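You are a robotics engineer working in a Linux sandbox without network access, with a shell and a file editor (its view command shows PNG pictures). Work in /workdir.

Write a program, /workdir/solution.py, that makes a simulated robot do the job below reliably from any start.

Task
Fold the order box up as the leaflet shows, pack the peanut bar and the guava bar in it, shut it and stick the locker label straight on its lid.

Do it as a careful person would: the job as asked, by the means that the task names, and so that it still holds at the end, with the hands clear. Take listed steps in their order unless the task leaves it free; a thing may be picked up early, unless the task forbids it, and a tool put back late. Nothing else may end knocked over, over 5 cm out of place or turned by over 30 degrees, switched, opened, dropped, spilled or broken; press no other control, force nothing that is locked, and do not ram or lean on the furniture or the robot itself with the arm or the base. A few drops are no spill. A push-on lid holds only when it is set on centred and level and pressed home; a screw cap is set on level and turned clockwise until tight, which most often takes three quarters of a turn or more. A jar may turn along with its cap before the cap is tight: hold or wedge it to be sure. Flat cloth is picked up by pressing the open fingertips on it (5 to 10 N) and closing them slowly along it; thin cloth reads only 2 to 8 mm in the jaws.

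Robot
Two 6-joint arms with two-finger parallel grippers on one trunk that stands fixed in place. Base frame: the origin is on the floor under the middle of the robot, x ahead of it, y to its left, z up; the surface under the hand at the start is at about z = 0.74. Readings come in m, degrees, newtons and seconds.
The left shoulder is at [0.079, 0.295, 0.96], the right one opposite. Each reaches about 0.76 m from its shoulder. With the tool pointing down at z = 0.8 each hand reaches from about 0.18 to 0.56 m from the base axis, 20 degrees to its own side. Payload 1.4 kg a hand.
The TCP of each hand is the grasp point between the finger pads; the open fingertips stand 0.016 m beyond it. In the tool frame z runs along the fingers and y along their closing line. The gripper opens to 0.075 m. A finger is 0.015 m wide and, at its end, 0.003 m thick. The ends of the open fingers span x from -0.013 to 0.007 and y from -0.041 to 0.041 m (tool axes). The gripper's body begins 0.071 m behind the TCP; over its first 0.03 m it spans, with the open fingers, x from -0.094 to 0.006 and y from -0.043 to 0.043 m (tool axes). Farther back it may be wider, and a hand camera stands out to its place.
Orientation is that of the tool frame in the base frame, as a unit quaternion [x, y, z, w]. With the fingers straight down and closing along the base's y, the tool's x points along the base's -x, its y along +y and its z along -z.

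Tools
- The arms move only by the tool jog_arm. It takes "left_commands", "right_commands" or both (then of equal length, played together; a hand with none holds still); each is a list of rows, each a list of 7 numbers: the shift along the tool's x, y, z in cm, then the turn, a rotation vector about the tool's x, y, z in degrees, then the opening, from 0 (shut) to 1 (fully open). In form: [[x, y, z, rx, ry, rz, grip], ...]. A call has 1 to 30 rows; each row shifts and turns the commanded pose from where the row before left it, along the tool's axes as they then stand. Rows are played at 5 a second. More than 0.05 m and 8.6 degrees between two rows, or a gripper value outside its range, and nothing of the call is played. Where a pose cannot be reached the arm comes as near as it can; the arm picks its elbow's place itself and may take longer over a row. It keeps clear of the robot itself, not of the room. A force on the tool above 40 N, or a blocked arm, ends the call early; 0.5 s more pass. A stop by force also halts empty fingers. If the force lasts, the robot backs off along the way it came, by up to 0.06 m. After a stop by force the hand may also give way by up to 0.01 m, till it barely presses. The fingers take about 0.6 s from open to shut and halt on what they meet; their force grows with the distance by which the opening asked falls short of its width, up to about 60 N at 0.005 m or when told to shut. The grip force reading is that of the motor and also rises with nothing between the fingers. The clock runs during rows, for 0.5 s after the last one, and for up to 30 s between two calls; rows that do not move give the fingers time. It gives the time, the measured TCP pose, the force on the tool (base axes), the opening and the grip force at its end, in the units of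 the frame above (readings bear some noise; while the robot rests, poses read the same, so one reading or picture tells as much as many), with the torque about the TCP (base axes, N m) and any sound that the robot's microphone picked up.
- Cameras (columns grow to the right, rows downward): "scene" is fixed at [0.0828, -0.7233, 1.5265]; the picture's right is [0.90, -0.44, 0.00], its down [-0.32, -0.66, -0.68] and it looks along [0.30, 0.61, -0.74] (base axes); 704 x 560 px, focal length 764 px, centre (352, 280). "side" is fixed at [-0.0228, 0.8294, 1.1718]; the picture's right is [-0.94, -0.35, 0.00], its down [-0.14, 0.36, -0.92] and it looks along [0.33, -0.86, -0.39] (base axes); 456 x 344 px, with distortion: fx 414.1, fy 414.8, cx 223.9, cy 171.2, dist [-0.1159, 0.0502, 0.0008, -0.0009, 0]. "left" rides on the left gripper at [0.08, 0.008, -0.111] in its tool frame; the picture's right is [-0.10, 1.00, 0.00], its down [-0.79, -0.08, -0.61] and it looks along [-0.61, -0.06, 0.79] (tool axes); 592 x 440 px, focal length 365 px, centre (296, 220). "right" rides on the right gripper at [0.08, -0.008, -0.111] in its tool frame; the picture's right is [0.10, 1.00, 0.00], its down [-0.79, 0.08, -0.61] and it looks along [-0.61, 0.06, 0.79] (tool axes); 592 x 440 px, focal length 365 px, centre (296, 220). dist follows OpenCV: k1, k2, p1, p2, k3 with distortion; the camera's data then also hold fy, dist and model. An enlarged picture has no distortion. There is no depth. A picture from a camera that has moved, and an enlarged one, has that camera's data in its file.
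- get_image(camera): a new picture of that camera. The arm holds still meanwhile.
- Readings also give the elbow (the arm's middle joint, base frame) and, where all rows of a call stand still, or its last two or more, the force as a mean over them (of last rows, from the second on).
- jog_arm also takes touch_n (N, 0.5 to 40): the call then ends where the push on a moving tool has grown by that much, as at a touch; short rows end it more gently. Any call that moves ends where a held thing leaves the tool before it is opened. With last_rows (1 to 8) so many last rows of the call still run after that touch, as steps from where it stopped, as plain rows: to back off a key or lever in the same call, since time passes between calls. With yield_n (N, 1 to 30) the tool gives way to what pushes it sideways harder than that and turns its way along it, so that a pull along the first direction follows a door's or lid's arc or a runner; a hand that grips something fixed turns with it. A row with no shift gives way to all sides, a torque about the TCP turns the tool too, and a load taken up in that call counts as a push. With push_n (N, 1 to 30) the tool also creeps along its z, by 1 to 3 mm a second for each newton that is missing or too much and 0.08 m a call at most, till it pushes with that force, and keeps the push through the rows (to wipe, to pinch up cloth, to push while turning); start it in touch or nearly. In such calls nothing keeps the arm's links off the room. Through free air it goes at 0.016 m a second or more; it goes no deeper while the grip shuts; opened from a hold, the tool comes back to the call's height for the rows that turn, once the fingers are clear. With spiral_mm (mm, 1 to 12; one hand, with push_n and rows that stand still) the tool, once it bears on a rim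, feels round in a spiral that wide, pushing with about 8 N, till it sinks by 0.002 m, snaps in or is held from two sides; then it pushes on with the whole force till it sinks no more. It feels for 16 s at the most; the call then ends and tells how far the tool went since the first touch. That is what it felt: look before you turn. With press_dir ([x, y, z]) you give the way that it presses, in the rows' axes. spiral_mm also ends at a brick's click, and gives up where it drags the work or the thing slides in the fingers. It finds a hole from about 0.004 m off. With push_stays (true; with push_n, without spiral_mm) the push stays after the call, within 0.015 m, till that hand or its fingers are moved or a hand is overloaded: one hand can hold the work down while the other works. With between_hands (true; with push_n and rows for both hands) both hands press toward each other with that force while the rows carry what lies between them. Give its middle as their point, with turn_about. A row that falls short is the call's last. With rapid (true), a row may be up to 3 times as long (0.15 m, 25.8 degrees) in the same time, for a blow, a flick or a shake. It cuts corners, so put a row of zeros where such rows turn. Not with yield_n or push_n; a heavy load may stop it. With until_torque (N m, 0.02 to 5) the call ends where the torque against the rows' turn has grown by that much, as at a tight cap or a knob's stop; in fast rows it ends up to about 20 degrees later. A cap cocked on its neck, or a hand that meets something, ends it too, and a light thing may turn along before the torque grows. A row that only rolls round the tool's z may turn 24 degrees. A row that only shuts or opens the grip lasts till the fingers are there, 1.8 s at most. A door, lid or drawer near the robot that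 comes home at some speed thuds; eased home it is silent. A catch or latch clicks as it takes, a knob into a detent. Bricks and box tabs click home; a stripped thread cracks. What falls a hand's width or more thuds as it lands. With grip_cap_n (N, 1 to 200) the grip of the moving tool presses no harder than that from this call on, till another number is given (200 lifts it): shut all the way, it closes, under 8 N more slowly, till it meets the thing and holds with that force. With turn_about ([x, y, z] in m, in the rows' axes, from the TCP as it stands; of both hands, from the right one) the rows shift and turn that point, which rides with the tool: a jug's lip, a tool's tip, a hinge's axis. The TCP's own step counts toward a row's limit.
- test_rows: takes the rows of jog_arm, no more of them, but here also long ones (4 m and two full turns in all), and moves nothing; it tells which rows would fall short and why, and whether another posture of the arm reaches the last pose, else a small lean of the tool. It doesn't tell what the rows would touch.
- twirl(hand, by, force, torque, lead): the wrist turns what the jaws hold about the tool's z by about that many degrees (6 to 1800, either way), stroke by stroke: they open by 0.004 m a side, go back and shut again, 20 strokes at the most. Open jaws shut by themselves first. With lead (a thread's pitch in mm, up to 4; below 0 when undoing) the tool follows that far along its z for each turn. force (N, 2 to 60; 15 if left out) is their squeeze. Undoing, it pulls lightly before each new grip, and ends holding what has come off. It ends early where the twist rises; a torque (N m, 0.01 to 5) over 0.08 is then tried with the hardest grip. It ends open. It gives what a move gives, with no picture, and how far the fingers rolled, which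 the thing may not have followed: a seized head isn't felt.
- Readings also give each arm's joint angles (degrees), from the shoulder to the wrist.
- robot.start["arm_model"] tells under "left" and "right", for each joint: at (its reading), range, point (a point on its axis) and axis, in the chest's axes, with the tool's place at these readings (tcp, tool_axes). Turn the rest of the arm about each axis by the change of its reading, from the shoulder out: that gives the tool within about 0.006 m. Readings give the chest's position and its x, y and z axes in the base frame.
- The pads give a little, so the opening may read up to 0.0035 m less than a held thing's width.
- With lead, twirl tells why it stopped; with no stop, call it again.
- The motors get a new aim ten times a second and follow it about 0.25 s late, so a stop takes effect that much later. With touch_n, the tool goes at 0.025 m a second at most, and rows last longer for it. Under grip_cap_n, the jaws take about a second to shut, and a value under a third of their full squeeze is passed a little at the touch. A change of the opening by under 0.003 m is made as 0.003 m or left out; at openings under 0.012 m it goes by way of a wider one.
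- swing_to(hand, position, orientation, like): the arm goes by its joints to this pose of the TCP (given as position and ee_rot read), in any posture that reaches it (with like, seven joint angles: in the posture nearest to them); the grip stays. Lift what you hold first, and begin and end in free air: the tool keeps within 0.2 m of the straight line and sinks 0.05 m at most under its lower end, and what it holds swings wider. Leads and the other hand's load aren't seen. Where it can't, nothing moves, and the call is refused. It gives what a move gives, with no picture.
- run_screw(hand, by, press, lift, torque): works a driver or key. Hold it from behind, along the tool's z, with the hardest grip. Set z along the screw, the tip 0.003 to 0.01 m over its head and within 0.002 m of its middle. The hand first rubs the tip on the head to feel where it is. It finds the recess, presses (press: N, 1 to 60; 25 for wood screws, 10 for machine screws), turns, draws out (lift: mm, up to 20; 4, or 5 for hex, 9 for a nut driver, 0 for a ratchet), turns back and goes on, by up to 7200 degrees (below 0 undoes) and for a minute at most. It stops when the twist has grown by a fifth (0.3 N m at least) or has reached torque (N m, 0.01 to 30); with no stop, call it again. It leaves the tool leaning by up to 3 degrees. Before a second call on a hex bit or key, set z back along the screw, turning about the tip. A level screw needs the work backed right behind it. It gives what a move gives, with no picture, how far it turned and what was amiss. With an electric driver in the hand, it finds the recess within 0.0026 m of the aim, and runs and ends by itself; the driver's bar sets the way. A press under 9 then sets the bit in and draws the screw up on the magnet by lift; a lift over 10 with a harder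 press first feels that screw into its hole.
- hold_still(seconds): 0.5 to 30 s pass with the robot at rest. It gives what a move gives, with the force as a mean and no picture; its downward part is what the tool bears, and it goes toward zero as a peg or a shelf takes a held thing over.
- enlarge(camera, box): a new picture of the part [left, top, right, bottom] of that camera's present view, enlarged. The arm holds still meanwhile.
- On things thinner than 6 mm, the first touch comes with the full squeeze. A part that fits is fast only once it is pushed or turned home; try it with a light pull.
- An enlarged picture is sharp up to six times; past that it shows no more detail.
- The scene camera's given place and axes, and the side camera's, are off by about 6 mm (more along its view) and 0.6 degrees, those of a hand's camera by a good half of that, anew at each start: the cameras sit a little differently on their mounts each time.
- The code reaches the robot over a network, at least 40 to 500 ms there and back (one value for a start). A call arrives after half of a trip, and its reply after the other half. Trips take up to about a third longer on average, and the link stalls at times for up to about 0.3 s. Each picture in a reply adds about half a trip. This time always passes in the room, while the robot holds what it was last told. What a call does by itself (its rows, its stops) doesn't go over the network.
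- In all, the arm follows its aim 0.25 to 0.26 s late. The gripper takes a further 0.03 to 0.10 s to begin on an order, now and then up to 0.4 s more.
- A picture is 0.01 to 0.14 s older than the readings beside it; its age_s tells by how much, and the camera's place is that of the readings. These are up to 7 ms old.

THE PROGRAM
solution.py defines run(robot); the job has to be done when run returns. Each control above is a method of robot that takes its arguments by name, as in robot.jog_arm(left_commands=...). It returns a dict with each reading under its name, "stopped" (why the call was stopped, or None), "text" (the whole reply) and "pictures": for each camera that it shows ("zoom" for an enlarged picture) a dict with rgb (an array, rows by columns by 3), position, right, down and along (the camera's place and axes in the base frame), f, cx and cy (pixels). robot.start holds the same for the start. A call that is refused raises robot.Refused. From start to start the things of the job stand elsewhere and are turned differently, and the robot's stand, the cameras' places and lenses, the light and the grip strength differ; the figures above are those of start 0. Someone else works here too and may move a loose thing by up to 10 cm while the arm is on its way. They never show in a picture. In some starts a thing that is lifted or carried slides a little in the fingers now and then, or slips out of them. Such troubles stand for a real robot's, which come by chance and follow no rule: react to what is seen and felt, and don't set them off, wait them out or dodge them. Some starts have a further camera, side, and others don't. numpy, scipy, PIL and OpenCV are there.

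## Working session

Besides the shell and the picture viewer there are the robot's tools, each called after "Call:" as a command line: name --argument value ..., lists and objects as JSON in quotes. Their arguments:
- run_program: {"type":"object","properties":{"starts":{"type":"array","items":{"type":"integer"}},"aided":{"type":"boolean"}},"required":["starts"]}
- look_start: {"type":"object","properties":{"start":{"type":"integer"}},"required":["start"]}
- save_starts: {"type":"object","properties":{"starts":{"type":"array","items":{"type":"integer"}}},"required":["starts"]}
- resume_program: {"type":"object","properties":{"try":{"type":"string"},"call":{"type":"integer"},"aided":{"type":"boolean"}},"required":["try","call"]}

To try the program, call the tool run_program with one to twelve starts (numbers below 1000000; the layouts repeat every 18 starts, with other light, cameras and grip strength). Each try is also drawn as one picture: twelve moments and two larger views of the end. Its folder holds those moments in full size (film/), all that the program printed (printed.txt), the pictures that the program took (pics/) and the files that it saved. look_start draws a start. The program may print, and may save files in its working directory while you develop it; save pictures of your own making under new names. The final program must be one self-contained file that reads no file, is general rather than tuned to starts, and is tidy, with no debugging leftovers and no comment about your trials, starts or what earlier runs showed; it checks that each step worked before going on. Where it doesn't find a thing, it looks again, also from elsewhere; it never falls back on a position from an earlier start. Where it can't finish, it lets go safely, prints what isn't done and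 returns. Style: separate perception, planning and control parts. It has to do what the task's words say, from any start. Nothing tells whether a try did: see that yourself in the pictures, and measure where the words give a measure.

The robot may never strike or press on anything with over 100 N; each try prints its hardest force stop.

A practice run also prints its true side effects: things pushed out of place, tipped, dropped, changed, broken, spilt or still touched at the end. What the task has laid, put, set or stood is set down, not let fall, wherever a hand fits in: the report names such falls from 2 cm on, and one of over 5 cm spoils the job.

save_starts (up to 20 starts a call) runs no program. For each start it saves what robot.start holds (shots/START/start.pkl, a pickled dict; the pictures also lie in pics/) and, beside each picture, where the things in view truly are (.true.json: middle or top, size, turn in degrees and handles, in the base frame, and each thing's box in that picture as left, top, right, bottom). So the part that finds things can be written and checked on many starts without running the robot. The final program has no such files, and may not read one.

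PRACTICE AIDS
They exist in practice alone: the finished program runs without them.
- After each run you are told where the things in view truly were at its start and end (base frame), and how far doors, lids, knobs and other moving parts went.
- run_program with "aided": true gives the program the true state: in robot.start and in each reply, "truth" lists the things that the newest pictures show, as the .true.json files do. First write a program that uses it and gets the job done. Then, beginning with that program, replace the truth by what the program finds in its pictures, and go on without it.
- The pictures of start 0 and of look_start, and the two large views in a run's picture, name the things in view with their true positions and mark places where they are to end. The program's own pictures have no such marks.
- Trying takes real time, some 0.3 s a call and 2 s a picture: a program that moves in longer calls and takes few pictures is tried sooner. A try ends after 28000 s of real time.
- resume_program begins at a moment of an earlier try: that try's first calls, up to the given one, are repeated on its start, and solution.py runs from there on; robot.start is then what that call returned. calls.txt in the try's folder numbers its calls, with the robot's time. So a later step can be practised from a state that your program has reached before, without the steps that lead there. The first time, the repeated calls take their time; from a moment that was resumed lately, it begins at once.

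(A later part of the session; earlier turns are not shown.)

```bash
cd /workdir && cat src/f2_moves.py
```

```text
BAR_BALLS = np.vstack([chain_of_balls((-34, y, 0, 10), (34, y, 0, 10), 4) for y in (-17, 17)])


def bar_grips(bar, hand_leans):
    """Ways to take a bar by its long sides: the tip pose in the bar's frame, and the steps up to the lift."""
    for side, turn, lean in product(SIDES, (0, 180), hand_leans):
        held = standing(hand(0, lean), np.array([-0.005, 0, -0.009 if lean[1] else -0.004]), 0.06)
        grasp = bar @ pose(rot(Z, turn)) @ held
        yield side, lean, held, [Step(drawn_back(grasp, 0.075), WIDEST), Step(drawn_back(grasp, 0.025), WIDEST, exact=True),
                                 Step(grasp, WIDEST, pace=0.005), Step(grasp, squeeze=5.0),
                                 Step(shifted(grasp, 0.015 * Z), check=True)]


def bar_packs(world, bar, across):
    """Ways to lay a bar from front to back in the tray, this many mm left of its middle. The hand
    leans toward the robot there, so that it clears the lid."""
    moves = []
    for side, lean, held, steps in bar_grips(bar, [(-30, 0), (-36, 0)]):
        def laid(back, height, opening=0.0, inward=0.0, **more):
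            place = np.array([back, across - np.sign(across) * inward, height + 10]) * MM
            return Step(world.box @ pose(p=place) @ held, opening, **more)

        steps = steps + [laid(-2, 80, inward=10), laid(-2, 66, inward=5, exact=True), laid(0, 8), laid(9, 4, pace=0.004),
                         laid(9, 0, push=-3 * Z, pace=0.003), laid(9, 0), laid(9, 0, 0.06, squeeze=FULL_GRIP),
                         laid(2, 25, 0.06), laid(-6, 80, 0.06, 10)]
        moves.append(Move(side, steps, (lean[0] / 60) ** 2, lean))
    return moves


def bar_shifts(bar, goals):
    """Ways to put a bar down elsewhere on the table; each goal comes with its cost."""
    moves = []
    for side, lean, held, steps in bar_grips(bar, list(product((-45, -30, -15, 0, 15, 25), (0, -12, 12)))):
        for cost, goal in goals:
            laid = goal @ held
            ending = [Step(shifted(laid, 0.015 * Z)), Step(laid, push=-3 * Z, pace=0.004), Step(laid),
                      Step(laid, WIDEST, squeeze=FULL_GRIP), Step(shifted(laid, 0.05 * Z), WIDEST)]
            moves.append(Move(side, steps + ending, cost + (lean[0] / 40) ** 2 + (lean[1] / 8) ** 2, (lean, *goal[:2, 3])))
    return moves


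# A wing's angle, and the left hand's heading and lean as it sweeps it there, under the tuck flap
WING_SWEEP = [(0, -70, 0, 60), (55, -70, -10, 62), (110, -72, -22, 68), (165, -78, -26, 77)]


def wing_folds(world, side, goal):
    name, mirror = side + " wing", SIGN[side]
    course, moves = there_and_back(world.angles[name], goal, 22), []
    states = [{name: angle, "lid": world.angles["lid"] + effort * np.interp(angle, [45, 120, 160], [12, 0, -4])} for angle, effort, _ in course]
    frames = [world.frames(**state)[name] for state in states]
    for turn, upright in product((0, -20, 20), (0, 9, 18)):
        steps = []
        for (angle, effort, is_goal), state, frame in zip(course, states, frames):
            heading, ahead, out = looked_up(WING_SWEEP, angle)
            out -= np.interp(angle, [55, 120], [upright, 0])
            tip = pose(world.box[:3, :3] @ hand(mirror * (heading + turn), (ahead, mirror * out)), apply(frame, [0.155, mirror * 0.117, 0]))
            steps.append(Step(against(frame, name, tip, -frame[:3, 2])[0], 0.0, 2.8 * effort * frame[:3, 2], state,
                              dwell=is_goal * SETTING, tracked=effort == 1))
        first, last = (shifted(steps[i].tip, -0.015 * frames[i][:3, 2]) for i in (0, -1))
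        clear = 0.04 * mirror * world.box[:3, 1] + 0.02 * Z
        steps = [Step(shifted(first, clear)), Step(first, exact=True)] + steps
        steps += [Step(tip, angles=steps[-1].angles) for tip in (last, shifted(last, clear))]
        moves.append(Move(side, steps, abs(turn) / 20 + upright / 5, (turn, upright)))
    return moves


def tuck_folds(world, goal):
    """Ways to pinch the tuck flap of the upright lid and bend it forward; the upper finger alone then
    presses it on, along the lid, so that the lid's own crease stays as it is."""
    leaning = {"lid": -3.0}
    upright, hinge, moves, start = Hinge(world, "tuck"), Hinge(world, "tuck", **leaning), [], world.angles["tuck"]
    for side, flip, slant, along in product(SIDES, (1, -1), (15, 30, 45), (0, 20, 40)):
        finger = OuterFinger(hinge, 53.4, -SIGN[side] * along, flip, -SIGN[side] * slant)

        def pressing(angle, force, **more):
            tilt, overlap, opening, back = (np.interp(angle, [100, goal], ends) for ends in ((16, 22), (19, 24), (20, 32), (0.1, 0.4)))
            step = finger.under(angle, tilt, overlap, opening, pace=0.005, **more)
            return replace(step, push=force * (back * world.box[:3, 0] - Z))

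        grip = Step(pose(astride(upright, start, flip, finger.slant), upright.point(finger.along, 39, start)))
        steps = [Step(drawn_back(grip.tip, 0.05), 0.04), Step(grip.tip, 0.04, exact=True), grip, grip]
        folds = carried(world, "tuck", grip, [{"tuck": a, **leaning} for a in span(start, 80, 21)[1:]])
        steps += [replace(step, push=-6.5 * sin(step.angles["tuck"]) * Z) for step in folds]
        steps += [pressing(105, 6), pressing(goal, 5.5, dwell=3.0), pressing(95, 1.5), pressing(70, 0)]
        steps += [replace(steps[-1], tip=drawn_back(shifted(steps[-1].tip, 0.008 * Z), by)) for by in (0.0, 0.05)]
        moves.append(Move(side, steps, (slant / 60) ** 2, (flip, slant, along)))
    return moves


WEDGED = 126  # with the tuck flap bent this far the wedge doesn't slip, and the flap keeps the spring that holds the lid shut


@dataclass
class Wedge:
    """A hand astride the ridge between the lid and its bent tuck flap, leaning to its own side by the slant."""
    world: World
    side: str
    slant: float
    radius: float  # mm from the ridge to where the front finger bears on the flap

    def facing(self, lean):
        """The hand's orientation, leaning toward the box's front, and the way from its front finger to its rear one."""
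        mirror = SIGN[self.side]
        R = self.world.box[:3, :3] @ rot(Y, -lean) @ hand(-90 * mirror, (0, self.slant * mirror))
        return R, mirror * R[:, 1]

    def on(self, name, beyond, state):
        """The point of a panel's outside that lies this many mm beyond the ridge, and the way into the panel there."""
        frame = self.world.frames(**state)[name]
        return apply(frame, np.array([223.6 + beyond, SIGN[self.side] * 28, -1.5]) * MM), frame[:3, 2]

    def step(self, lid, tuck, spare=0.0, push=0.0, clear=0.0, **more):
        """The front finger bears on the tuck flap; the rear one keeps the spare mm from the lid."""
        state, lean, radius = {"lid": lid, "tuck": tuck}, max(lid - 38, 0), self.radius - 4 * (tuck < WEDGED)
        (R, rearward), (front, _), (ridge, inward) = self.facing(lean), self.on("tuck", radius, state), self.on("lid", 0, state)
        opening = min((ridge - front) @ inward / (rearward @ inward) + spare * MM, WIDEST)
        push = push * self.world.box[:3, :3] @ [sin(lean / 2), 0, -cos(lean / 2)]
        return Step(pose(R, front + rearward * opening / 2 + clear * MM * Z), opening, push, state, 0.005, **more)

    def bending(self, lid, tuck, spare, push):
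        """The front finger pushes the tuck flap toward the lid's crease, so that the lid stays as it is."""
        return replace(self.step(lid, tuck, spare, tracked=True), push=-push * Hinge(self.world, "lid").ray(1.1 * lid + 8))

    def pressing(self, lid, push, lean=-4.0, opening=0.064, clear=0.0, **more):
        """The rear finger bears on the lid."""
        state, (R, rearward) = {"lid": lid, "tuck": 90.0 + (90 - lid) / 2}, self.facing(lean)
        return Step(pose(R, self.on("lid", -42, state)[0] - opening / 2 * rearward + clear * MM * Z), opening, -push * Z, state, 0.005, **more)

    def home(self):
        """The steps that press the lid home and leave it."""
        return [self.pressing(81, 3.5), self.pressing(90, 4), self.pressing(91, 10, dwell=SETTING), self.pressing(90, 0), self.pressing(90, 0, clear=50)]


def lid_shuts(world):
    """Ways to shut the lid: one finger bends the tuck flap far in, the other closes on the lid behind
    it, and the two carry that wedge down until the flap is inside the front wall. The rear finger
    then presses the lid home."""
    moves, lid, tuck = [], max(world.angles["lid"], 0.0), world.angles["tuck"]
    for wedge in (Wedge(world, side, slant, 33 + lid / 8) for side, slant in product(SIDES, (15, 25, 35))):
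        steps = [wedge.step(lid, tuck, 25, clear=35), wedge.step(lid, tuck, 25, clear=15, exact=True)]
        steps += [wedge.bending(1.1 * lid, *way) for way in ((tuck + 15, 15, 2.5), (110, 4, 4), (WEDGED, 0, 3.5))]
        steps[-1].check = True
        steps += [wedge.step(down, WEDGED, 0, np.interp(down, [15, 50], [2.0, 1.0]), tracked=True) for down in span(min(lid + 16, 60), 72, 19)]
        steps[-1].check = True
        steps += [wedge.pressing(76, 3.5, 20, 0.041), wedge.pressing(78, 3.5, 6, 0.048), *wedge.home()]
        moves.append(Move(wedge.side, steps, abs(wedge.slant - 25) / 30, wedge.slant))
    return moves


def lid_presses(world):
    """Ways to press home a lid whose tuck flap is already inside the front wall."""
    wedges, lid = [Wedge(world, side, 25, 33) for side in SIDES], world.angles["lid"]
    return [Move(wedge.side, [wedge.pressing(lid, 0, clear=30), wedge.pressing(lid, 0, clear=5), *wedge.home()]) for wedge in wedges]


PINCH = np.array([-0.009, 0.0, 0.0])  # where the fingers meet on the label
HANGING_STRIP = turn_about(PINCH, Y, 35) @ inv(STRIP_TO_LABEL)  # and about where its coloured strip then droops to


def label_grip(angle, flip, slant):
    """In the label's frame, the tip pose that pinches its near edge by the faces, with the hand raised by the angle."""
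    return pose(rot(Y, angle - 90) @ hand(-90 * flip, (0, slant)), PINCH)


def lid_middle(world):
    return pose(world.box[:3, :3], apply(world.frames()["lid"], [0.1689, 0, -CARD / 2]))


def on_lower_finger(tip, opening, **more):
    """The step at which the lower of the two open fingers is where the shut ones are in this pose."""
    return Step(shifted(tip, opening / 2 * tip[:3, 1] * np.sign(tip[2, 1])), opening, **more)


def label_takes(world, label):
    """Ways to get a finger under the part of the label that stands out from the feeder, to pinch it
    and to peel it off; each ends in the pose in which that grip lays it on the lid."""
    moves = []
    for side, way in product(SIDES, product((40, 48, 56), (1, -1), (0, -15, -30, 15, 30))):
        grip, wide = label_grip(*way), 29 / cos(way[0])

        def at(x, z, opening=0.0, **more):
            return on_lower_finger(label @ shifted(grip, np.array([x, 0, z]) * MM), opening * MM, **more)

        steps = [at(-35, 25, wide), at(-26, -19, wide), at(0, -19, wide, exact=True), at(0, -9, wide * 0.55, pace=0.004),
                 at(0, -4, 10, pace=0.003), at(0, -4, 10), at(1, -1, 0), at(1, -1, squeeze=25.0), at(0, 14, pace=0.003),
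                 at(-10, 45, pace=0.004, check=True), Step(shifted(lid_middle(world) @ grip, 0.05 * Z)), Step(lid_middle(world) @ grip)]
        moves.append(Move(side, steps, ((way[0] - 35) / 18) ** 2 + (way[2] / 30) ** 2, way))
    return moves


def label_laying(world, side, held):
    """The steps that lay down a label whose strip has this pose in the hand: its far edge comes first, and the
    rest is turned down about that. Then those that draw the lower finger out from under it."""
    lid, tip = lid_middle(world), pose(HANGING_STRIP[:3, :3]) @ inv(held)
    (x, y, z), R = tip[:3, 3], tip[:3, :3]
    length, droop = np.hypot(x, z) + 0.005, np.degrees(np.arctan2(z, -x))
    arc = [lid @ pose(R, (0.023 - length * cos(angle), y, length * sin(angle))) for angle in np.linspace(droop, 5, 4)]
    out = shifted(arc[-1], -0.028 * unit(arc[-1][:3, 2] * [1, 1, 0] + lid[:3, 0]))
    return Move(side, [Step(shifted(arc[0], 0.025 * Z)), Step(shifted(arc[0], 0.012 * Z), exact=True),
                       *(Step(tip, pace=0.003) for tip in arc), Step(arc[-1], push=-2 * Z, check=True),
                       on_lower_finger(arc[-1], 0.01), on_lower_finger(arc[-1], 0.01, squeeze=FULL_GRIP),
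                       on_lower_finger(out, 0.01, pace=0.003), on_lower_finger(drawn_back(out, 0.03), 0.01)])


def label_holds(world, side):
    """Ways to press the label's far part on the lid while the other hand still has its near edge."""
    moves, lid = [], lid_middle(world)
    for heading, ahead, out in product((-120, -90, -60, -30, 0), (0, 12, 24), (25, 40, 52)):
        tip = lid @ standing(hand(SIGN[side] * heading, (ahead, SIGN[side] * out)), np.array([0.012, SIGN[side] * 0.024, 0]))
        steps = [Step(drawn_back(tip, 0.045)), Step(shifted(tip, 0.008 * Z), exact=True), Step(tip, pace=0.003), Step(tip, push=-6 * Z)]
        moves.append(Move(side, steps, (out / 80) ** 2, (heading, ahead, out)))
    return moves


def label_presses(world):
    """Ways to press the label on all over, from its middle outward, with both fingertips."""
    moves, lid = [], lid_middle(world)
    for side, lean in product(SIDES, (0, -12, -24)):
        steps = []
        for opening, row in product((0.008, 0.027, 0.046, 0.064), (0.0, 0.015, -0.015)):
            tip = lid @ standing(hand(0, (lean, 0)), row * X)
            above = Step(shifted(tip, 0.008 * Z), opening)
            steps += [replace(above, exact=not steps), Step(tip, opening, pace=0.004), *[Step(tip, opening, -7 * Z)] * 3, above, above]
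        moves.append(Move(side, [Step(shifted(steps[0].tip, 0.03 * Z))] + steps, (lean / 16) ** 2, lean))
    return moves
```

```bash
cd /workdir && cat src/h_job.py
```

```text
# ==============================================================================================
# THE JOB
# ==============================================================================================

ON_BACK_WALL = partial(press_holds, spots=[(100, v, 1.5) for v in (-75, -40, 40, 75)])
ON_BOTTOM = partial(press_holds, spots=[(25, v, 1.5, 90) for v in (-100, -50, 50, 100)])
ON_SIDE_PANELS = partial(press_holds, spots=[(10, v, 1.5, 0) for v in (-200, -185, 185, 200)], force=22.0)
ON_SIDES = partial(press_holds, spots=[(10, -190, 1.5, 0), (10, 190, 1.5, 0), *((0, v, 1.5, 90) for v in (-100, -60, 60, 100))])
ON_RIM = partial(press_holds, spots=[(-18, v, 59.6, 0) for v in (-89, 89)], force=14.0)

FRONT = ["front", "left front ear", "right front ear"]
BITTEN = FRONT + ["bottom"]
WALLS = {"front": (front_wall_folds, FRONT), "back": (back_wall_folds, ["tuck", "lid", "back"])}
EARS = ["left back ear", "left front ear", "right back ear", "right front ear"]
LABEL_BALLS = chain_of_balls((-25, 0, 15, 18), (25, 0, 15, 18), 3)
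ACROSS = dict(zip(BARS, (-32, 32)))  # mm from the tray's middle to where each bar is laid
TRAY = dict.fromkeys(["front", "back", *side_panels("left"), *side_panels("right")], 90.0)
SHUT = {"lid": 91.0, "tuck": 90.0}
TUCKED = 63  # the angle of the lid from which on its tuck flap stays inside the front wall
TRIES = 4
WORTH_MOVING = 1.3  # the saving in a move's cost for which the box is set elsewhere first


def expect(condition, otherwise):
    if not condition:
        raise Failure(otherwise)


class Job:
    def __init__(self, robot):
        self.world = World()
        self.hands = Hands(Body(robot), self.world)
        self.eyes, self.planner = Eyes(self.hands), self.hands.planner
        self.surveyed = self.labelled = False
        self.label_taken = None  # by which hand, and the pose of its strip there

    def stages(self):
        """What is to be done, how it is done, and how to tell that it is. With each setback, a fold may lack a little more."""
        def bent(name, least, most=180, leeway=1):
            return lambda: least - leeway * len(self.planner.setbacks) <= self.world.angles[name] <= most

        return [("finding the things", self.find_things, lambda: self.surveyed),
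                ("breaking the creases", self.break_creases, bent("front", 18)),
                ("front wall", partial(self.raise_wall, "front"), bent("front", 85, 100)),
                ("back wall", partial(self.raise_wall, "back"), bent("back", 85, 100)),
                *((ear, partial(self.fold_ear, ear), bent(ear, least, leeway=3)) for least in (70, 82) for ear in EARS),
                *((side + " side wall", partial(self.roll_side, side), partial(self.is_latched, side)) for side in SIDES),
                *(("packing the " + bar, partial(self.pack, bar), partial(self.is_packed, bar)) for bar in BARS),
                ("tuck flap", self.fold_tuck, bent("tuck", 60, leeway=4)),
                *((side + " wing", partial(self.fold_wing, side), bent(side + " wing", 86)) for side in SIDES),
                ("shutting the lid", self.shut_lid, bent("lid", 79)),
                ("laying the label", self.lay_label, self.is_label_laid),
                ("pressing the label on", self.press_label, lambda: self.labelled)]

    def is_latched(self, side):
        return side + " inner" in self.world.fast

    def is_packed(self, name):
        return name not in self.world.bars

    def is_label_laid(self):
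        return self.label_taken and self.eyes.label_on(lid_middle(self.world)) is not None

    def attempt(self, what, act, is_done):
        """Works at a stage until it is done; after a try that fails, the hands are freed and the box is seen afresh."""
        self.planner.setbacks = []
        for tries_left in reversed(range(TRIES)):
            try:
                if tries_left < TRIES - 1:
                    self.planner.setbacks.append(self.hands.last_way)
                    self.hands.free()
                    if self.surveyed:
                        self.eyes.look(reach=15)
                if not is_done():
                    act()
                return expect(is_done(), "it didn't hold")
            except Failure:
                if not tries_left:
                    raise

    def prepare(self, ways, touched, holds=None):
        """Chooses among the ways to make a move on the box and those to hold it meanwhile, takes the hold
        and brings the other hand to its start. Gives the move for the box as it is seen from there."""
        world, hands = self.world, self.hands

        def approached(move):
            hands.approach(move)
            self.eyes.look([*self.eyes.fixed, move.side])
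            return apart(world.box, planned) < 0.01 and replace(move, steps=moved(move.steps, world.box @ inv(planned)))

        for _ in range(TRIES):
            planned = world.box
            if holds:
                move, hold = self.planner.best_with_hold(ways(world), touched, hands.with_present(holds(world)))
            else:
                move, hold = self.planner.best(ways(world), touched), None
            if not hands.has_hold(hold):
                hands.let_go()
                hold = hold and approached(hold)
                if hold:
                    hands.take_hold(hold)
                if (holds and not hold) or "bottom" in world.worked:
                    continue
            move = approached(move)
            if move:
                return move
            hands.let_go()
        raise Failure("the box doesn't stay where it is")

    def make(self, ways, touched, holds=None):
        move = self.prepare(ways, touched, holds)
        self.hands.lead(move.side, move.steps)
        self.stand_back()

    def stand_back(self, reach=8):
        """Takes both hands away, so that all cameras see the box, and looks at it."""
        self.hands.let_go()
        self.hands.park(*sorted(SIDES, key=lambda side: side != self.hands.last_way[0]))
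        self.eyes.look(reach=reach)

    def take_box_to(self, goal):
        """Takes the box to the goal, unless it is about there or no hand can get at it."""
        (distance, angle), ways = gap(self.world.box, goal), partial(box_returns, goal=goal)
        if (distance > 0.01 or angle > 4) and self.planner.least_cost(ways(self.world), FRONT) < 4:
            self.make(ways, FRONT)

    def set_box_for(self, ways, touched):
        """Takes the box to where a move is made with more ease, if there is such a place."""
        cost = partial(cost_at, self.planner, moves=ways(self.world), touched=touched)
        present = cost(self.world.box)
        if present > WORTH_MOVING:
            goal = min(box_places(self.world), key=cost)
            if cost(goal) < present - WORTH_MOVING:
                self.take_box_to(goal)

    def work(self, ways, touched, holds=None):
        self.set_box_for(ways, touched)
        self.make(ways, touched, holds)

    def find_things(self):
        self.hands.park(*SIDES)
        self.eyes.find_blank()
        self.eyes.survey()
        self.eyes.measure_arms()
        self.eyes.survey()
        self.surveyed = True

    def first_place_cost(self, box):
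        world = copy(self.world)
        world.box, world.bars = box, {}
        try:
            move, _ = Planner(world, self.hands.arms).best_with_hold(first_folds(world, work_place(world)), BITTEN, ON_BACK_WALL(world))
        except Failure:
            return np.inf
        return move.cost + first_place_costs(world, [box])[0]

    def place_blank(self):
        """Moves the bars out of the way and slides the flat blank to where its first fold can be made."""
        world = self.world
        least, goal = min(((self.first_place_cost(box), box) for box in first_places(world)), key=lambda entry: entry[0])
        for strokes in range(14):
            course = blank_course(world, goal)
            is_placed = self.first_place_cost(world.box) < least + 1.5 + 0.3 * strokes
            points = needed_room(world, [world.box] if is_placed else course)
            in_the_way = [name for name in BARS if bar_room(world.bars[name], points) < 0.008]
            awkward = [name for name in BARS if strokes < 3 and not self.can_pack(name, world.bars[name])]
            if not (self.shift_bar(in_the_way + awkward, points) or self.shift_bar(in_the_way, points, anywhere=True)):
                if is_placed:
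                    return
                self.slide_blank(course[:4])
            self.eyes.look(reach=20)
        raise Failure("the flat box doesn't slide into place")

    def slide_blank(self, course):
        world, hands = self.world, self.hands
        left = self.planner.best(slides(world, course, "left"), ())
        right = self.planner.best_beside(slides(world, course, "right"), (), left)
        for move in (left, right):
            hands.travel(move.side, move.steps[0].tip, 0.0)
        if self.eyes.look(list(self.eyes.fixed)) < 0.008:
            hands.body.follow(left=left.steps, right=right.steps)
            world.box = course[-1]

    def break_creases(self):
        world, hands = self.world, self.hands
        self.place_blank()
        goal = work_place(world)
        move = self.prepare(partial(first_folds, goal=goal), BITTEN, ON_BACK_WALL)
        bite, fold, carry = sections(move)
        hands.lead(move.side, bite)
        self.eyes.look()
        expect(world.angles["bottom"] > 2, "the finger slipped off the front edge")
        hands.lead(move.side, fold)
        hands.let_go()
        hands.make_way(move)
        self.eyes.look()
        expect(world.angles["bottom"] > 20, "the front wall isn't in the fingers")
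        hands.lead(move.side, carry)
        self.stand_back(15)

    def raise_wall(self, name):
        """Bends a wall so far over that it springs back to upright."""
        world, hands, (ways, touched) = self.world, self.hands, WALLS[name]
        ways = partial(ways, goal=EARS_LANDED)
        self.set_box_for(ways, touched)
        move = self.prepare(ways, touched, ON_BOTTOM if name == "front" else ON_SIDE_PANELS)
        (bending, release), planned, force = sections(move), world.box, 8.0

        def press(force, lead=0.0):
            return wall_press(world, name, moved(bending, world.box @ inv(planned))[-1], force, lead)

        hands.lead(move.side, bending)
        lack = UPRIGHT / KEPT - EARS_LANDED
        while force < 27 and lack > 2 and apart(world.box, planned) < 0.01:
            hands.lead(move.side, [press(force, min(3.0, 0.6 * lack))])
            self.eyes.look()
            before, lack = lack, UPRIGHT / KEPT - world.angles[name]
            force += np.clip((lack - 2) / 2.2, 0.0, 2.8) + 1.2 * (before - lack < 1)
        hands.lead(move.side, [replace(press(force / 2), dwell=SETTING)] + moved(release, world.box @ inv(planned)))
        self.stand_back()

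    def fold_ear(self, name):
        self.work(partial(ear_folds, name=name, goal=158 if "back" in name else 150), [name], ON_SIDES)

    def straighten_walls(self, holds):
        for name, (ways, touched) in WALLS.items():
            for goal in (92, 96):
                if self.world.angles[name] < UPRIGHT - 2.5:
                    self.make(partial(ways, goal=goal), touched, holds)

    def roll_side(self, side):
        world, body, other, panels = self.world, self.hands.body, OTHER[side], side_panels(side)
        if self.is_latched(other):
            holds = partial(side_holds, side=other)
        else:
            holds = partial(press_holds, spots=[(u, SIGN[other] * 93, 1.5, 90) for u in (0, 12, 25)])
        if world.angles[panels[0]] < 8:
            self.work(partial(side_lifts, side=side), panels[:3], holds)
            expect(world.angles[panels[0]] >= 8, "the finger slipped off the side panel's edge")
        if world.angles[panels[0]] < 80:
            self.set_box_for(partial(side_rolls, side=side), panels)
            if not self.is_latched(other):
                self.straighten_walls(holds)
            self.make(partial(side_rolls, side=side), panels, holds)
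            expect(world.angles[panels[0]] >= 80, "the side wall sprang back")
        elif "click" not in body.heard:
            self.work(partial(side_strokes, side=side), panels)
        self.make(partial(top_presses, side=side), panels)
        expect("click" in body.heard, "the tabs didn't click into their slots")
        world.angles.update(dict.fromkeys(panels, 90.0))
        world.fast, body.heard = world.fast | set(panels), ""

    def reach_for(self, name, place, ways, touched):
        """Brings a hand to the start of the best way to take a thing. Gives that move for the
        thing as it is seen from there, and the thing's pose."""
        for _ in range(TRIES):
            planned, move = place, self.planner.best(ways(place), touched)
            self.hands.approach(move)
            place = self.eyes.locate(name, planned, [move.side])
            if apart(place, planned, 0.04) < 0.012:
                taking, rest = sections(move)
                return replace(move, steps=moved(taking, place @ inv(planned)) + rest), place
        raise Failure("the %s doesn't stay where it is" % name)

    def carry_bar(self, name, ways, into_box=False):
        """Takes a bar to where the best of the ways leads, and tells the pose that it should then have."""
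        world, hands = self.world, self.hands
        move, world.bars[name] = self.reach_for(name, world.bars[name], ways, [name])
        (taking, laying), side, arm = sections(move), move.side, hands.arms[move.side]
        hands.lead(side, taking)
        expect(0.04 < arm.opening < 0.058, "the %s isn't in the fingers" % name)
        world.carried, planned, held = name, world.box, inv(taking[-2].tip) @ world.bars[name]
        load = np.column_stack([apply(held, BAR_BALLS[:, :3]), BAR_BALLS[:, 3]])
        try:
            hands.travel(side, laying[0].tip, load=load)
            if into_box:
                self.eyes.look()
                laying = moved(laying, world.box @ inv(planned))
        except Failure:
            hands.travel(side, taking[-1].tip, load=load)
            hands.lead(side, [Step(taking[-2].tip, pace=0.004)])
            raise
        finally:
            world.carried = None
        expect(arm.opening > 0.01, "the %s slipped out of the fingers" % name)
        hands.lead(side, laying)
        return next(step.tip for step in laying if step.squeeze) @ held

    def shift_bar(self, names, points, anywhere=False):
        """Lays one of these bars clear of the points, where it can be packed from or else anywhere. Tells whether one could be."""
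        for name in names:
            rests = (rest for rest in bar_rests(self.world, name, points) if anywhere or self.can_pack(name, rest[1], 3.5))
            ways = partial(bar_shifts, goals=list(islice(rests, 8)))
            if self.planner.least_cost(ways(self.world.bars[name]), [name]) < TOO_CRAMPED:
                laid = self.carry_bar(name, ways)
                self.hands.park(*SIDES)
                self.world.bars[name] = self.eyes.locate(name, laid)
                return True
        return False

    def can_pack(self, name, bar, limit=5.0):
        """Whether a hand can take a bar from this pose into the tray at its work place, when its turn comes."""
        world = copy(self.world)
        world.angles, world.bars = TRAY, {later: world.bars[later] for later in BARS[BARS.index(name) + 1:]}
        world.box = work_place(world)
        return Planner(world, self.hands.arms).least_cost(bar_packs(world, bar, ACROSS[name]), ()) < limit

    def pack(self, name):
        world = self.world
        self.take_box_to(work_place(world))
        world.bars.update({bar: self.eyes.locate(bar, place) for bar, place in world.bars.items()})
        footprint = around(world.corners(), 0.04) * [1, 1, 0] + TABLE * Z
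        for _ in range(2):
            if not self.can_pack(name, world.bars[name]) and not self.shift_bar([name], footprint):
                self.shift_bar(reversed(world.bars), footprint, anywhere=True)
        self.carry_bar(name, partial(bar_packs, world, across=ACROSS[name]), into_box=True)
        expect(self.eyes.is_in_box(name), "the %s isn't seen in the box" % name)
        del world.bars[name]

    def fold_tuck(self):
        self.work(partial(tuck_folds, goal=122), ["tuck"])

    def fold_wing(self, side):
        self.work(partial(wing_folds, side=side, goal=161), [side + " wing"], partial(front_holds, side=OTHER[side]))

    def label_cost(self, yaw):
        """How hard it would be to get the label onto the shut box if that were turned so."""
        world = copy(self.world)
        world.box, world.angles = slid(work_place(world), (0, 0, yaw)), {**world.angles, **SHUT}
        return Planner(world, self.hands.arms).least_cost(label_takes(world, world.label), ["feeder", "lid"]) + (yaw / 40) ** 2

    def shut_lid(self):
        world, hands = self.world, self.hands
        if world.angles["lid"] > TUCKED:
            return self.make(lid_presses, ["tuck", "lid"])
        self.take_box_to(slid(work_place(world), (0, 0, min((0, 15, 30, 45, -15, -30), key=self.label_cost))))
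        move = self.prepare(lid_shuts, ["tuck", "lid"], ON_RIM if world.angles["lid"] > 20 else None)
        (wedging, tucking, pressing), planned = sections(move), world.box

        def lead(steps):
            hands.lead(move.side, moved(steps, world.box @ inv(planned)))

        lead(wedging)
        if hands.holding:
            lead([replace(wedging[-1], push=-Z, tracked=False)])
            hands.let_go()
            hands.make_way(move)
        self.eyes.look(reach=15)
        expect(world.angles["tuck"] > 119 - 10 * len(self.planner.setbacks), "the tuck flap isn't bent far enough")
        for steps in (tucking, tucking[-1:], tucking[-1:]):
            if world.angles["lid"] < TUCKED + 3:
                lead(steps)
                self.eyes.look(reach=15)
        expect(world.angles["lid"] > TUCKED, "the lid doesn't come down")
        lead(pressing)
        self.stand_back(12)

    def take_label(self):
        move, _ = self.reach_for("label", self.world.label, partial(label_takes, self.world), ["feeder", "lid"])
        self.hands.lead(move.side, sections(move)[0])
        self.label_taken = move.side, inv(label_grip(*move.note)) @ HANGING_STRIP

    def bring_label(self, side, held):
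        """Takes the label, whose strip is expected to have this pose in the hand, over the lid. Gives the move that lays it."""
        for _ in range(3):
            laying = label_laying(self.world, side, held)
            self.hands.travel(side, laying.steps[0].tip, 0.0, LABEL_BALLS)
            tip = self.hands.arms[side].tip
            seen = self.eyes.held_strip(tip @ held, laying)
            if seen is None:
                self.label_taken = None
                raise Failure("the label isn't in the fingers")
            held, turn = inv(tip) @ seen, gap(seen, tip @ held)[1]
            if turn < 7:
                break
        self.eyes.look()
        return label_laying(self.world, side, held)

    def lay_label(self):
        world, hands = self.world, self.hands
        world.angles, world.fast = {**world.angles, **SHUT}, set(NAMES)
        if not self.label_taken:
            self.take_label()
        laying = self.bring_label(*self.label_taken)
        hold = self.planner.best_beside(label_holds(world, OTHER[laying.side]), ["lid"], laying, 0.08)
        down, out = sections(laying)
        hands.lead(laying.side, down)
        hands.travel(hold.side, hold.steps[0].tip, 0.0)
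        hands.take_hold(hold)
        hands.lead(laying.side, out)
        hands.make_way(hold)
        hands.let_go()
        hands.park(hold.side, laying.side)
        self.eyes.look()

    def press_label(self):
        self.make(label_presses, ["lid"])
        lid = lid_middle(self.world)
        label = self.eyes.label_on(lid)
        self.hands.park(*SIDES)
        expect(label is not None and apart(label, lid) < 0.015, "the label isn't seen straight on the lid")
        self.labelled = True


def run(robot):
    job = Job(robot)
    stages = job.stages()
    try:
        while stages:
            job.attempt(*stages[0])
            stages.pop(0)
    except (Failure, robot.Refused) as failure:
        print("Stopped at '%s': %s. Not done: %s." % (stages[0][0], failure, ", ".join(stage[0] for stage in stages)))
        try:
            job.hands.free()
        except (Failure, robot.Refused) as failure:
            print("The hands aren't clear: %s." % failure)
```

```bash
cd /workdir && cat src/g0_body.py src/g1_hands.py
```

```text
# ==============================================================================================
# CONTROL: the soft arms, aimed so that the fingertips go where they should
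# ==============================================================================================

BREAKAWAY = 0.15  # degrees of travel over which a joint's friction turns round


def trailing(side, q, slip):
    """The degrees by which each joint trails its command when it has last moved that way."""
    load = AS_BUILT[side].gravity_torque(q)
    band = [0.43, 0.27, 0.32, 0.85, 0.82, 0.68] + np.abs(load) * [0, 0.14, 0.14, 0.27, 0.49, 0]
    return band * slip + [-0.09, 0.07, -0.28, 0.22, -0.03, -0.01] + load * [0, -0.03, -0.01, -0.09, -0.34, 0]


def read_pose(reply, side):
    """Where the motors say that the fingertips are."""
    return pose(Rotation.from_quat(reply[side + "_ee_rot"]).as_matrix(), reply[side + "_position"]) @ TCP_TO_TIP


class Arm:
    def __init__(self, side, reply):
        self.side, self.built = side, AS_BUILT[side]
        self.model = ArmModel(side, inv(read_pose(reply, side)) @ camera_pose(reply["pictures"][side]))
        self.slip = np.zeros(6)  # the way in which each joint has last moved
        self.vigour = 1.0  # the share of a planned push that it gives
        self.read(reply)
        self.aimed_opening = min(self.opening, WIDEST)
        self.restart()

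    def read(self, reply):
        q = joints_from_reading(self.side, reply[self.side + "_joint angles"])
        J = self.built.jacobian(q, TCP_TO_TIP[2, 3])
        finer = np.array(reply[self.side + "_position"]) - (self.built.forward(q) @ TIP_TO_TCP)[:3, 3]
        self.q = q + np.degrees(J.T @ np.linalg.solve(J @ J.T + 0.002 * np.eye(3), finer))
        self.opening, self.reading = reply[self.side + "_opening"], read_pose(reply, self.side)

    def restart(self):
        self.command, self.slip, self.trim, self.push = self.reading, np.zeros(6), np.zeros(6), np.zeros(3)
        self.aim, self.aimed_q = self.tip, self.q.copy()

    @property
    def chain(self):
        return self.model.chain

    @property
    def true_joints(self):
        return self.q + self.model.error(self.q, self.slip)

    @property
    def tip(self):
        return self.chain.forward(self.true_joints)

    def command_for(self, tip, push):
        """The pose to ask for so that, past friction and give, the tips get there with that force."""
        q = self.chain.inverse(tip)
        q = q - self.model.error(q, np.zeros(6))
        self.slip = np.clip(self.slip + (q - self.aimed_q) / BREAKAWAY, -1, 1)
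        self.aim, self.aimed_q, self.push = tip, q, push
        lead = trailing(self.side, q, self.slip) - self.model.play * self.slip + self.trim
        return self.built.forward(np.clip(q + lead + self.vigour * push @ self.built.give(q), JOINT_LOW - 3, JOINT_HIGH + 3))

    def make_up(self, share, most=4.0):
        """Trims the command by a share of what the joints lack, up to so many newtons' worth."""
        miss = share * (self.aimed_q - self.q - self.model.play * self.slip)
        slip = np.clip(self.slip + miss / BREAKAWAY, -1, 1)
        trim, self.slip = self.trim + miss - (slip - self.slip) * BREAKAWAY, slip
        force = np.linalg.lstsq(self.built.give(self.q).T, trim, rcond=None)[0]
        self.trim = trim / max(1.0, np.linalg.norm(force) / most)

    def exerted(self):
        """The force of the fingertips, judged by how far the joints trail their commands."""
        lag = self.built.inverse(self.command) - self.q - trailing(self.side, self.q, self.slip)
        return np.linalg.lstsq(self.built.give(self.q).T, lag, rcond=None)[0]


class Body:
    """Both arms and the cameras."""

    def __init__(self, robot):
        self.robot = robot
        self.arms = {side: Arm(side, robot.start) for side in SIDES}
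        self.heard = ""

    def call(self, name, **arguments):
        reply = getattr(self.robot, name)(**arguments)
        if "left_position" in reply:
            for arm in self.arms.values():
                arm.read(reply)
            self.heard += reply["text"]
        return reply

    def follow(self, **steps):
        """Leads one hand, or both together, through their steps."""
        now = {side: Step(self.arms[side].aim, self.arms[side].aimed_opening, self.arms[side].push) for side in steps}
        course = []
        for goals in zip(*steps.values()):
            goals = dict(zip(steps, goals))
            count = 1
            for side, goal in goals.items():
                distance, angle = gap(now[side].tip, goal.tip)
                change = np.linalg.norm((goal.push - now[side].push) * [1, 1, 0.25])
                count = max(count, *np.ceil([distance / goal.pace, angle / 7, change / 1.5,
                                             abs(goal.opening - now[side].opening) / 0.025]).astype(int))
            course += [{side: Step(blend(now[side].tip, goal.tip, s), (1 - s) * now[side].opening + s * goal.opening,
                                   (1 - s) * now[side].push + s * goal.push) for side, goal in goals.items()}
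                       for s in np.arange(1, count + 1) / count]
            now = goals
        if any(np.isnan(self.arms[side].chain.inverse(np.array([goals[side].tip for goals in course]))).any() for side in steps):
            raise Failure("out of the arm's reach")
        while course:
            course = course[self._play(course):]

    def _rows(self, goals):
        """The rows that take each hand on to its goal."""
        ends = {side: (self.arms[side].command, self.arms[side].command_for(goal.tip, goal.push))
                for side, goal in goals.items()}
        count = max(int(max(distance / 0.048, angle / 8.3)) + 1 for distance, angle in (gap(*e) for e in ends.values()))
        rows = [{} for _ in range(count)]
        for side, (start, end) in ends.items():
            arm = self.arms[side]
            arm.aimed_opening = float(np.clip(goals[side].opening, 0, WIDEST))
            for i, row in enumerate(rows):
                command = blend(start, end, (i + 1) / count)
                change, arm.command = TCP_TO_TIP @ inv(arm.command) @ command @ TIP_TO_TCP, command
                row[side] = [*(100 * change[:3, 3]).tolist(), *np.degrees(log_rot(change[:3, :3])).tolist(),
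                             arm.aimed_opening / WIDEST]
        return rows

    def _play(self, course):
        """Plays as much of the course as one call takes and tells how many of its goals that was."""
        rows, reached = [], []
        while len(rows) < 26 and len(set(reached)) < len(course):
            more = self._rows(course[len(set(reached))])
            rows, reached = rows + more, reached + [len(set(reached)) + 1] * len(more)
        reply = self.call("jog_arm", **{side + "_commands": [row[side] for row in rows] for side in course[0]})
        if not reply["stopped"] and "out of reach" not in reply["text"]:
            return reached[-1]
        for side in course[0]:
            if not self.regain(side) and "%s hand" % OTHER[side] not in reply["text"]:
                self.arms[side].restart()
        stop = re.search(r"row (\d+) \((left|right) hand\).*?(left the tool|force on the tool)", reply["stopped"] or "")
        if not stop or (stop[3] == "force on the tool" and not self._ease(stop[2], course)):
            raise Failure("a move " + reply["stopped"]) if reply["stopped"] else FellShort("a move fell short")
        return reached[min(int(stop[1]), len(rows)) - 1]

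    def _ease(self, side, course):
        """Lets a hand press less hard if it only holds the work down; tells whether it does."""
        self.arms[side].vigour *= 0.75
        return len(course[0]) == 2 and self.arms[side].vigour > 0.5 and gap(course[0][side].tip, course[-1][side].tip)[0] < 1e-4

    def regain(self, side):
        """Makes the commanded pose known again, as is needed after a move that was cut short; tells whether that worked."""
        arm = self.arms[side]
        tcp, here = arm.reading @ TIP_TO_TCP, arm.reading
        try:
            self.call("swing_to", hand=side, position=tcp[:3, 3].tolist(), like=joints_to_reading(side, arm.q),
                      orientation=Rotation.from_matrix(tcp[:3, :3]).as_quat().tolist())
        except self.robot.Refused:
            return False
        arm.restart()
        arm.command = here
        return True

    def check_arrival(self, side):
        """In free air, a hand that rests far from its aim has another commanded pose than is thought."""
        arm = self.arms[side]
        goal = Step(arm.aim, arm.aimed_opening)
        if gap(arm.tip, arm.aim)[0] > 0.006 and self.regain(side):
            self.follow(**{side: [goal] * 2})

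    def squeeze(self, side, force=200.0, opening=0.0, rows=4):
        """Takes the fingers to this opening, with no more than this force from now on. What they hold is let go first."""
        arm, row = self.arms[side], [0.0] * 6 + [opening / WIDEST]
        if opening > arm.aimed_opening:
            self.call("jog_arm", **{side + "_commands": [row] * rows})
            rows = 1
        arm.aimed_opening = opening
        self.call("jog_arm", grip_cap_n=force, **{side + "_commands": [row] * rows})

    def settle(self, side, tolerance=0.002, tries=2):
        """In free air, trims the command until the tips are at their aim."""
        arm = self.arms[side]
        for _ in range(tries):
            if np.linalg.norm((arm.tip - arm.aim)[:3, 3] * [1, 1, 0.4]) < tolerance:
                break
            goal = Step(arm.aim, arm.aimed_opening)
            arm.make_up(0.6)
            try:
                self.follow(**{side: [goal] * 2})
            except Failure:
                return self.follow(**{side: [goal] * 2})
        arm.trim = np.zeros(6)
MIDDLE = np.array([0.38, 0.04, TABLE])  # of the work place


def lookout(side, bearing, distance=0.28):
    """A tip pose beside the work place from which the hand's camera looks over it."""
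    way = np.array([cos(bearing), SIGN[side] * sin(bearing), 0.0])
    return pose(hand(SIGN[side] * bearing + 180, 30 * way), MIDDLE + distance * way + 0.19 * Z)


def sections(move):
    """The steps of a move, parted after each one at which the outcome is checked."""
    ends = [0] + [i + 1 for i, step in enumerate(move.steps[:-1]) if step.check] + [None]
    return [move.steps[a:b] for a, b in zip(ends, ends[1:])]


class Hands:
    """Planned moves of the two hands."""

    def __init__(self, body, world):
        self.body, self.world, self.arms = body, world, body.arms
        self.planner = Planner(world, body.arms)
        self.holding, self.last_way = None, (None, None)
        self.rests = {side: self._rests(side) for side in SIDES}

    def _rests(self, side):
        """The lookouts at which an arm may wait, each at the cost of what it hides from the scene camera."""
        eye, chain, moves = self.body.robot.start["pictures"]["scene"]["position"], self.arms[side].chain, []
        spots = MIDDLE + np.array(list(product((-0.07, 0.07), (-0.15, 0, 0.15), (0, 0.12))))
        sight = spots[:, None] + unit(eye - spots)[:, None] * np.arange(0, 0.8, 0.02)[:, None]
        for bearing, distance in product(range(70, 125, 10), (0.28, 0.34, 0.5, 0.62)):
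            tip = lookout(side, bearing, distance)
            room = ball_gaps((sight, 0.0), arm_balls(chain, np.nan_to_num(chain.inverse(tip)), WIDEST))
            moves.append(Move(side, [Step(tip, WIDEST)], 5 * np.mean(room < 0) + ((bearing - 95) / 50) ** 2 + distance + 2 * (distance > 0.4)))
        return moves

    def travel(self, side, goal, opening=None, load=None):
        """Takes a hand through free air to the goal; where the robot cuts the way short, another one is taken from there."""
        for _ in range(2):
            with suppress(FellShort):
                return self._travel(side, goal, opening, load)
        self._travel(side, goal, opening, load)

    def _travel(self, side, goal, opening, load):
        arm = self.arms[side]
        opening = arm.aimed_opening if opening is None else opening
        joints, _ = self.planner.way(side, goal, max(opening, arm.opening), load)
        tips = arm.chain.forward(joints)
        progress = np.r_[0, np.cumsum([max(d / 0.03, a / 6.5) for d, a in map(gap, tips[:-1], tips[1:])])]
        count = int(progress[-1]) + 2
        marks = np.r_[np.arange(1, count - 1), count - 1.3, count - 1] / (count - 1) * progress[-1]
        joints = np.array([np.interp(marks, progress, column) for column in joints.T]).T
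        openings = np.interp(marks, [0, progress[-1] * 0.8 + 1e-9], [arm.aimed_opening, opening])
        arm.trim, arm.vigour = np.zeros(6), 1.0
        self.body.follow(**{side: [Step(tip, o, pace=0.04) for tip, o in zip(arm.chain.forward(joints), openings)]})
        self.body.check_arrival(side)

    def is_at(self, move):
        return gap(self.arms[move.side].aim, move.steps[0].tip)[0] < 0.01

    def rest(self, move):
        if not self.is_at(move):
            self.travel(move.side, move.steps[0].tip, WIDEST)

    def park(self, *sides):
        for side in sides:
            self.rest(self.planner.best(self.rests[side], ()))

    def make_way(self, move):
        """Takes the other hand to a rest that is out of the way of this move."""
        self.rest(self.planner.best_beside(self.rests[OTHER[move.side]], (), move, 0.05))

    def approach(self, move):
        """Brings a hand to the start of its move; the other one makes way unless it holds the box."""
        self.last_way = move.side, move.note
        if not self.holding:
            self.make_way(move)
        self.travel(move.side, move.steps[0].tip, move.steps[0].opening)

    def with_present(self, holds):
        """The holds, and the one that is already taken if it is like one of them."""
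        is_alike = self.holding and any((hold.side, hold.note) == (self.holding.side, self.holding.note) for hold in holds)
        return holds + [replace(self.holding, cost=-0.3)] if is_alike else holds

    def has_hold(self, hold):
        return bool(self.holding and hold) and self.holding.side == hold.side and self.holding.steps is hold.steps

    def take_hold(self, hold):
        self.lead(hold.side, hold.steps)
        self.holding = hold

    def let_go(self):
        if self.holding:
            (first, *_, last), side, self.holding = self.holding.steps, self.holding.side, None
            opening = [Step(last.tip, first.opening, squeeze=FULL_GRIP)] * (first.opening != last.opening)
            self.lead(side, [Step(last.tip, last.opening), *opening, first])

    def is_resting(self, side):
        return any(map(self.is_at, self.rests[side]))

    def withdraw(self, side):
        """Takes a hand off whatever it bears on or pinches."""
        arm, other = self.arms[side], self.arms[OTHER[side]]
        if self.holding and self.holding.side == side:
            self.let_go()
        elif not self.is_resting(side):
            tip, opening = arm.tip, min(arm.opening + 0.015, WIDEST)
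            steps = [Step(tip, arm.aimed_opening), Step(tip, opening, squeeze=FULL_GRIP)]
            moves = [Move(side, steps + [Step(shifted(drawn_back(tip, s * back), s * up * Z), opening) for s in (0.5, 1.0)], -back)
                     for back, up in ((0.06, 0.0), (0.05, 0.02), (0.025, 0.04), (0.0, 0.05), (0.02, 0.0), (0.0, 0.02))]
            move = self.planner.best_beside(moves, None, Move(other.side, [Step(other.tip, other.opening)]))
            if self.is_resting(other.side):
                self.make_way(move)
            self.lead(side, move.steps)

    def free(self):
        """Takes both hands off the work, the holding one last, and to their rests."""
        for side in sorted(SIDES, key=lambda side: bool(self.holding) and self.holding.side == side):
            with suppress(Failure):
                self.withdraw(side)
        self.park(*SIDES)

    def lead(self, side, steps):
        arm, stretch = self.arms[side], []
        for step, following in zip(steps, steps[1:] + [None]):
            self.world.bend(step.angles)
            if step.box is not None:
                self.world.box = step.box
            if step.squeeze:
                self.body.squeeze(side, step.squeeze, step.opening)
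                continue
            stretch.append(step)
            if step.exact or step.dwell or step.tracked or not following or following.squeeze:
                arm.trim = arm.trim * stretch[0].tracked
                for part in [stretch] + [[step, step]] * bool(step.tracked and step.dwell):
                    self.body.follow(**{side: part}, **self._bracing(side, part))
                    if step.tracked:
                        arm.make_up(0.7)
                stretch = []
            if step.exact:
                self.body.settle(side)
            if step.dwell:
                self.body.call("hold_still", seconds=step.dwell)

    def _bracing(self, side, steps):
        """Steps for the holding hand, which takes up a part of the other's sideways push."""
        if not self.holding or self.holding.side == side:
            return {}
        held = self.holding.steps[-1]
        pushes = [step.push * [0.5, 0.5, 0] for step in steps]
        return {OTHER[side]: [replace(held, push=held.push - p / max(1, np.linalg.norm(p) / 6)) for p in pushes]}
```

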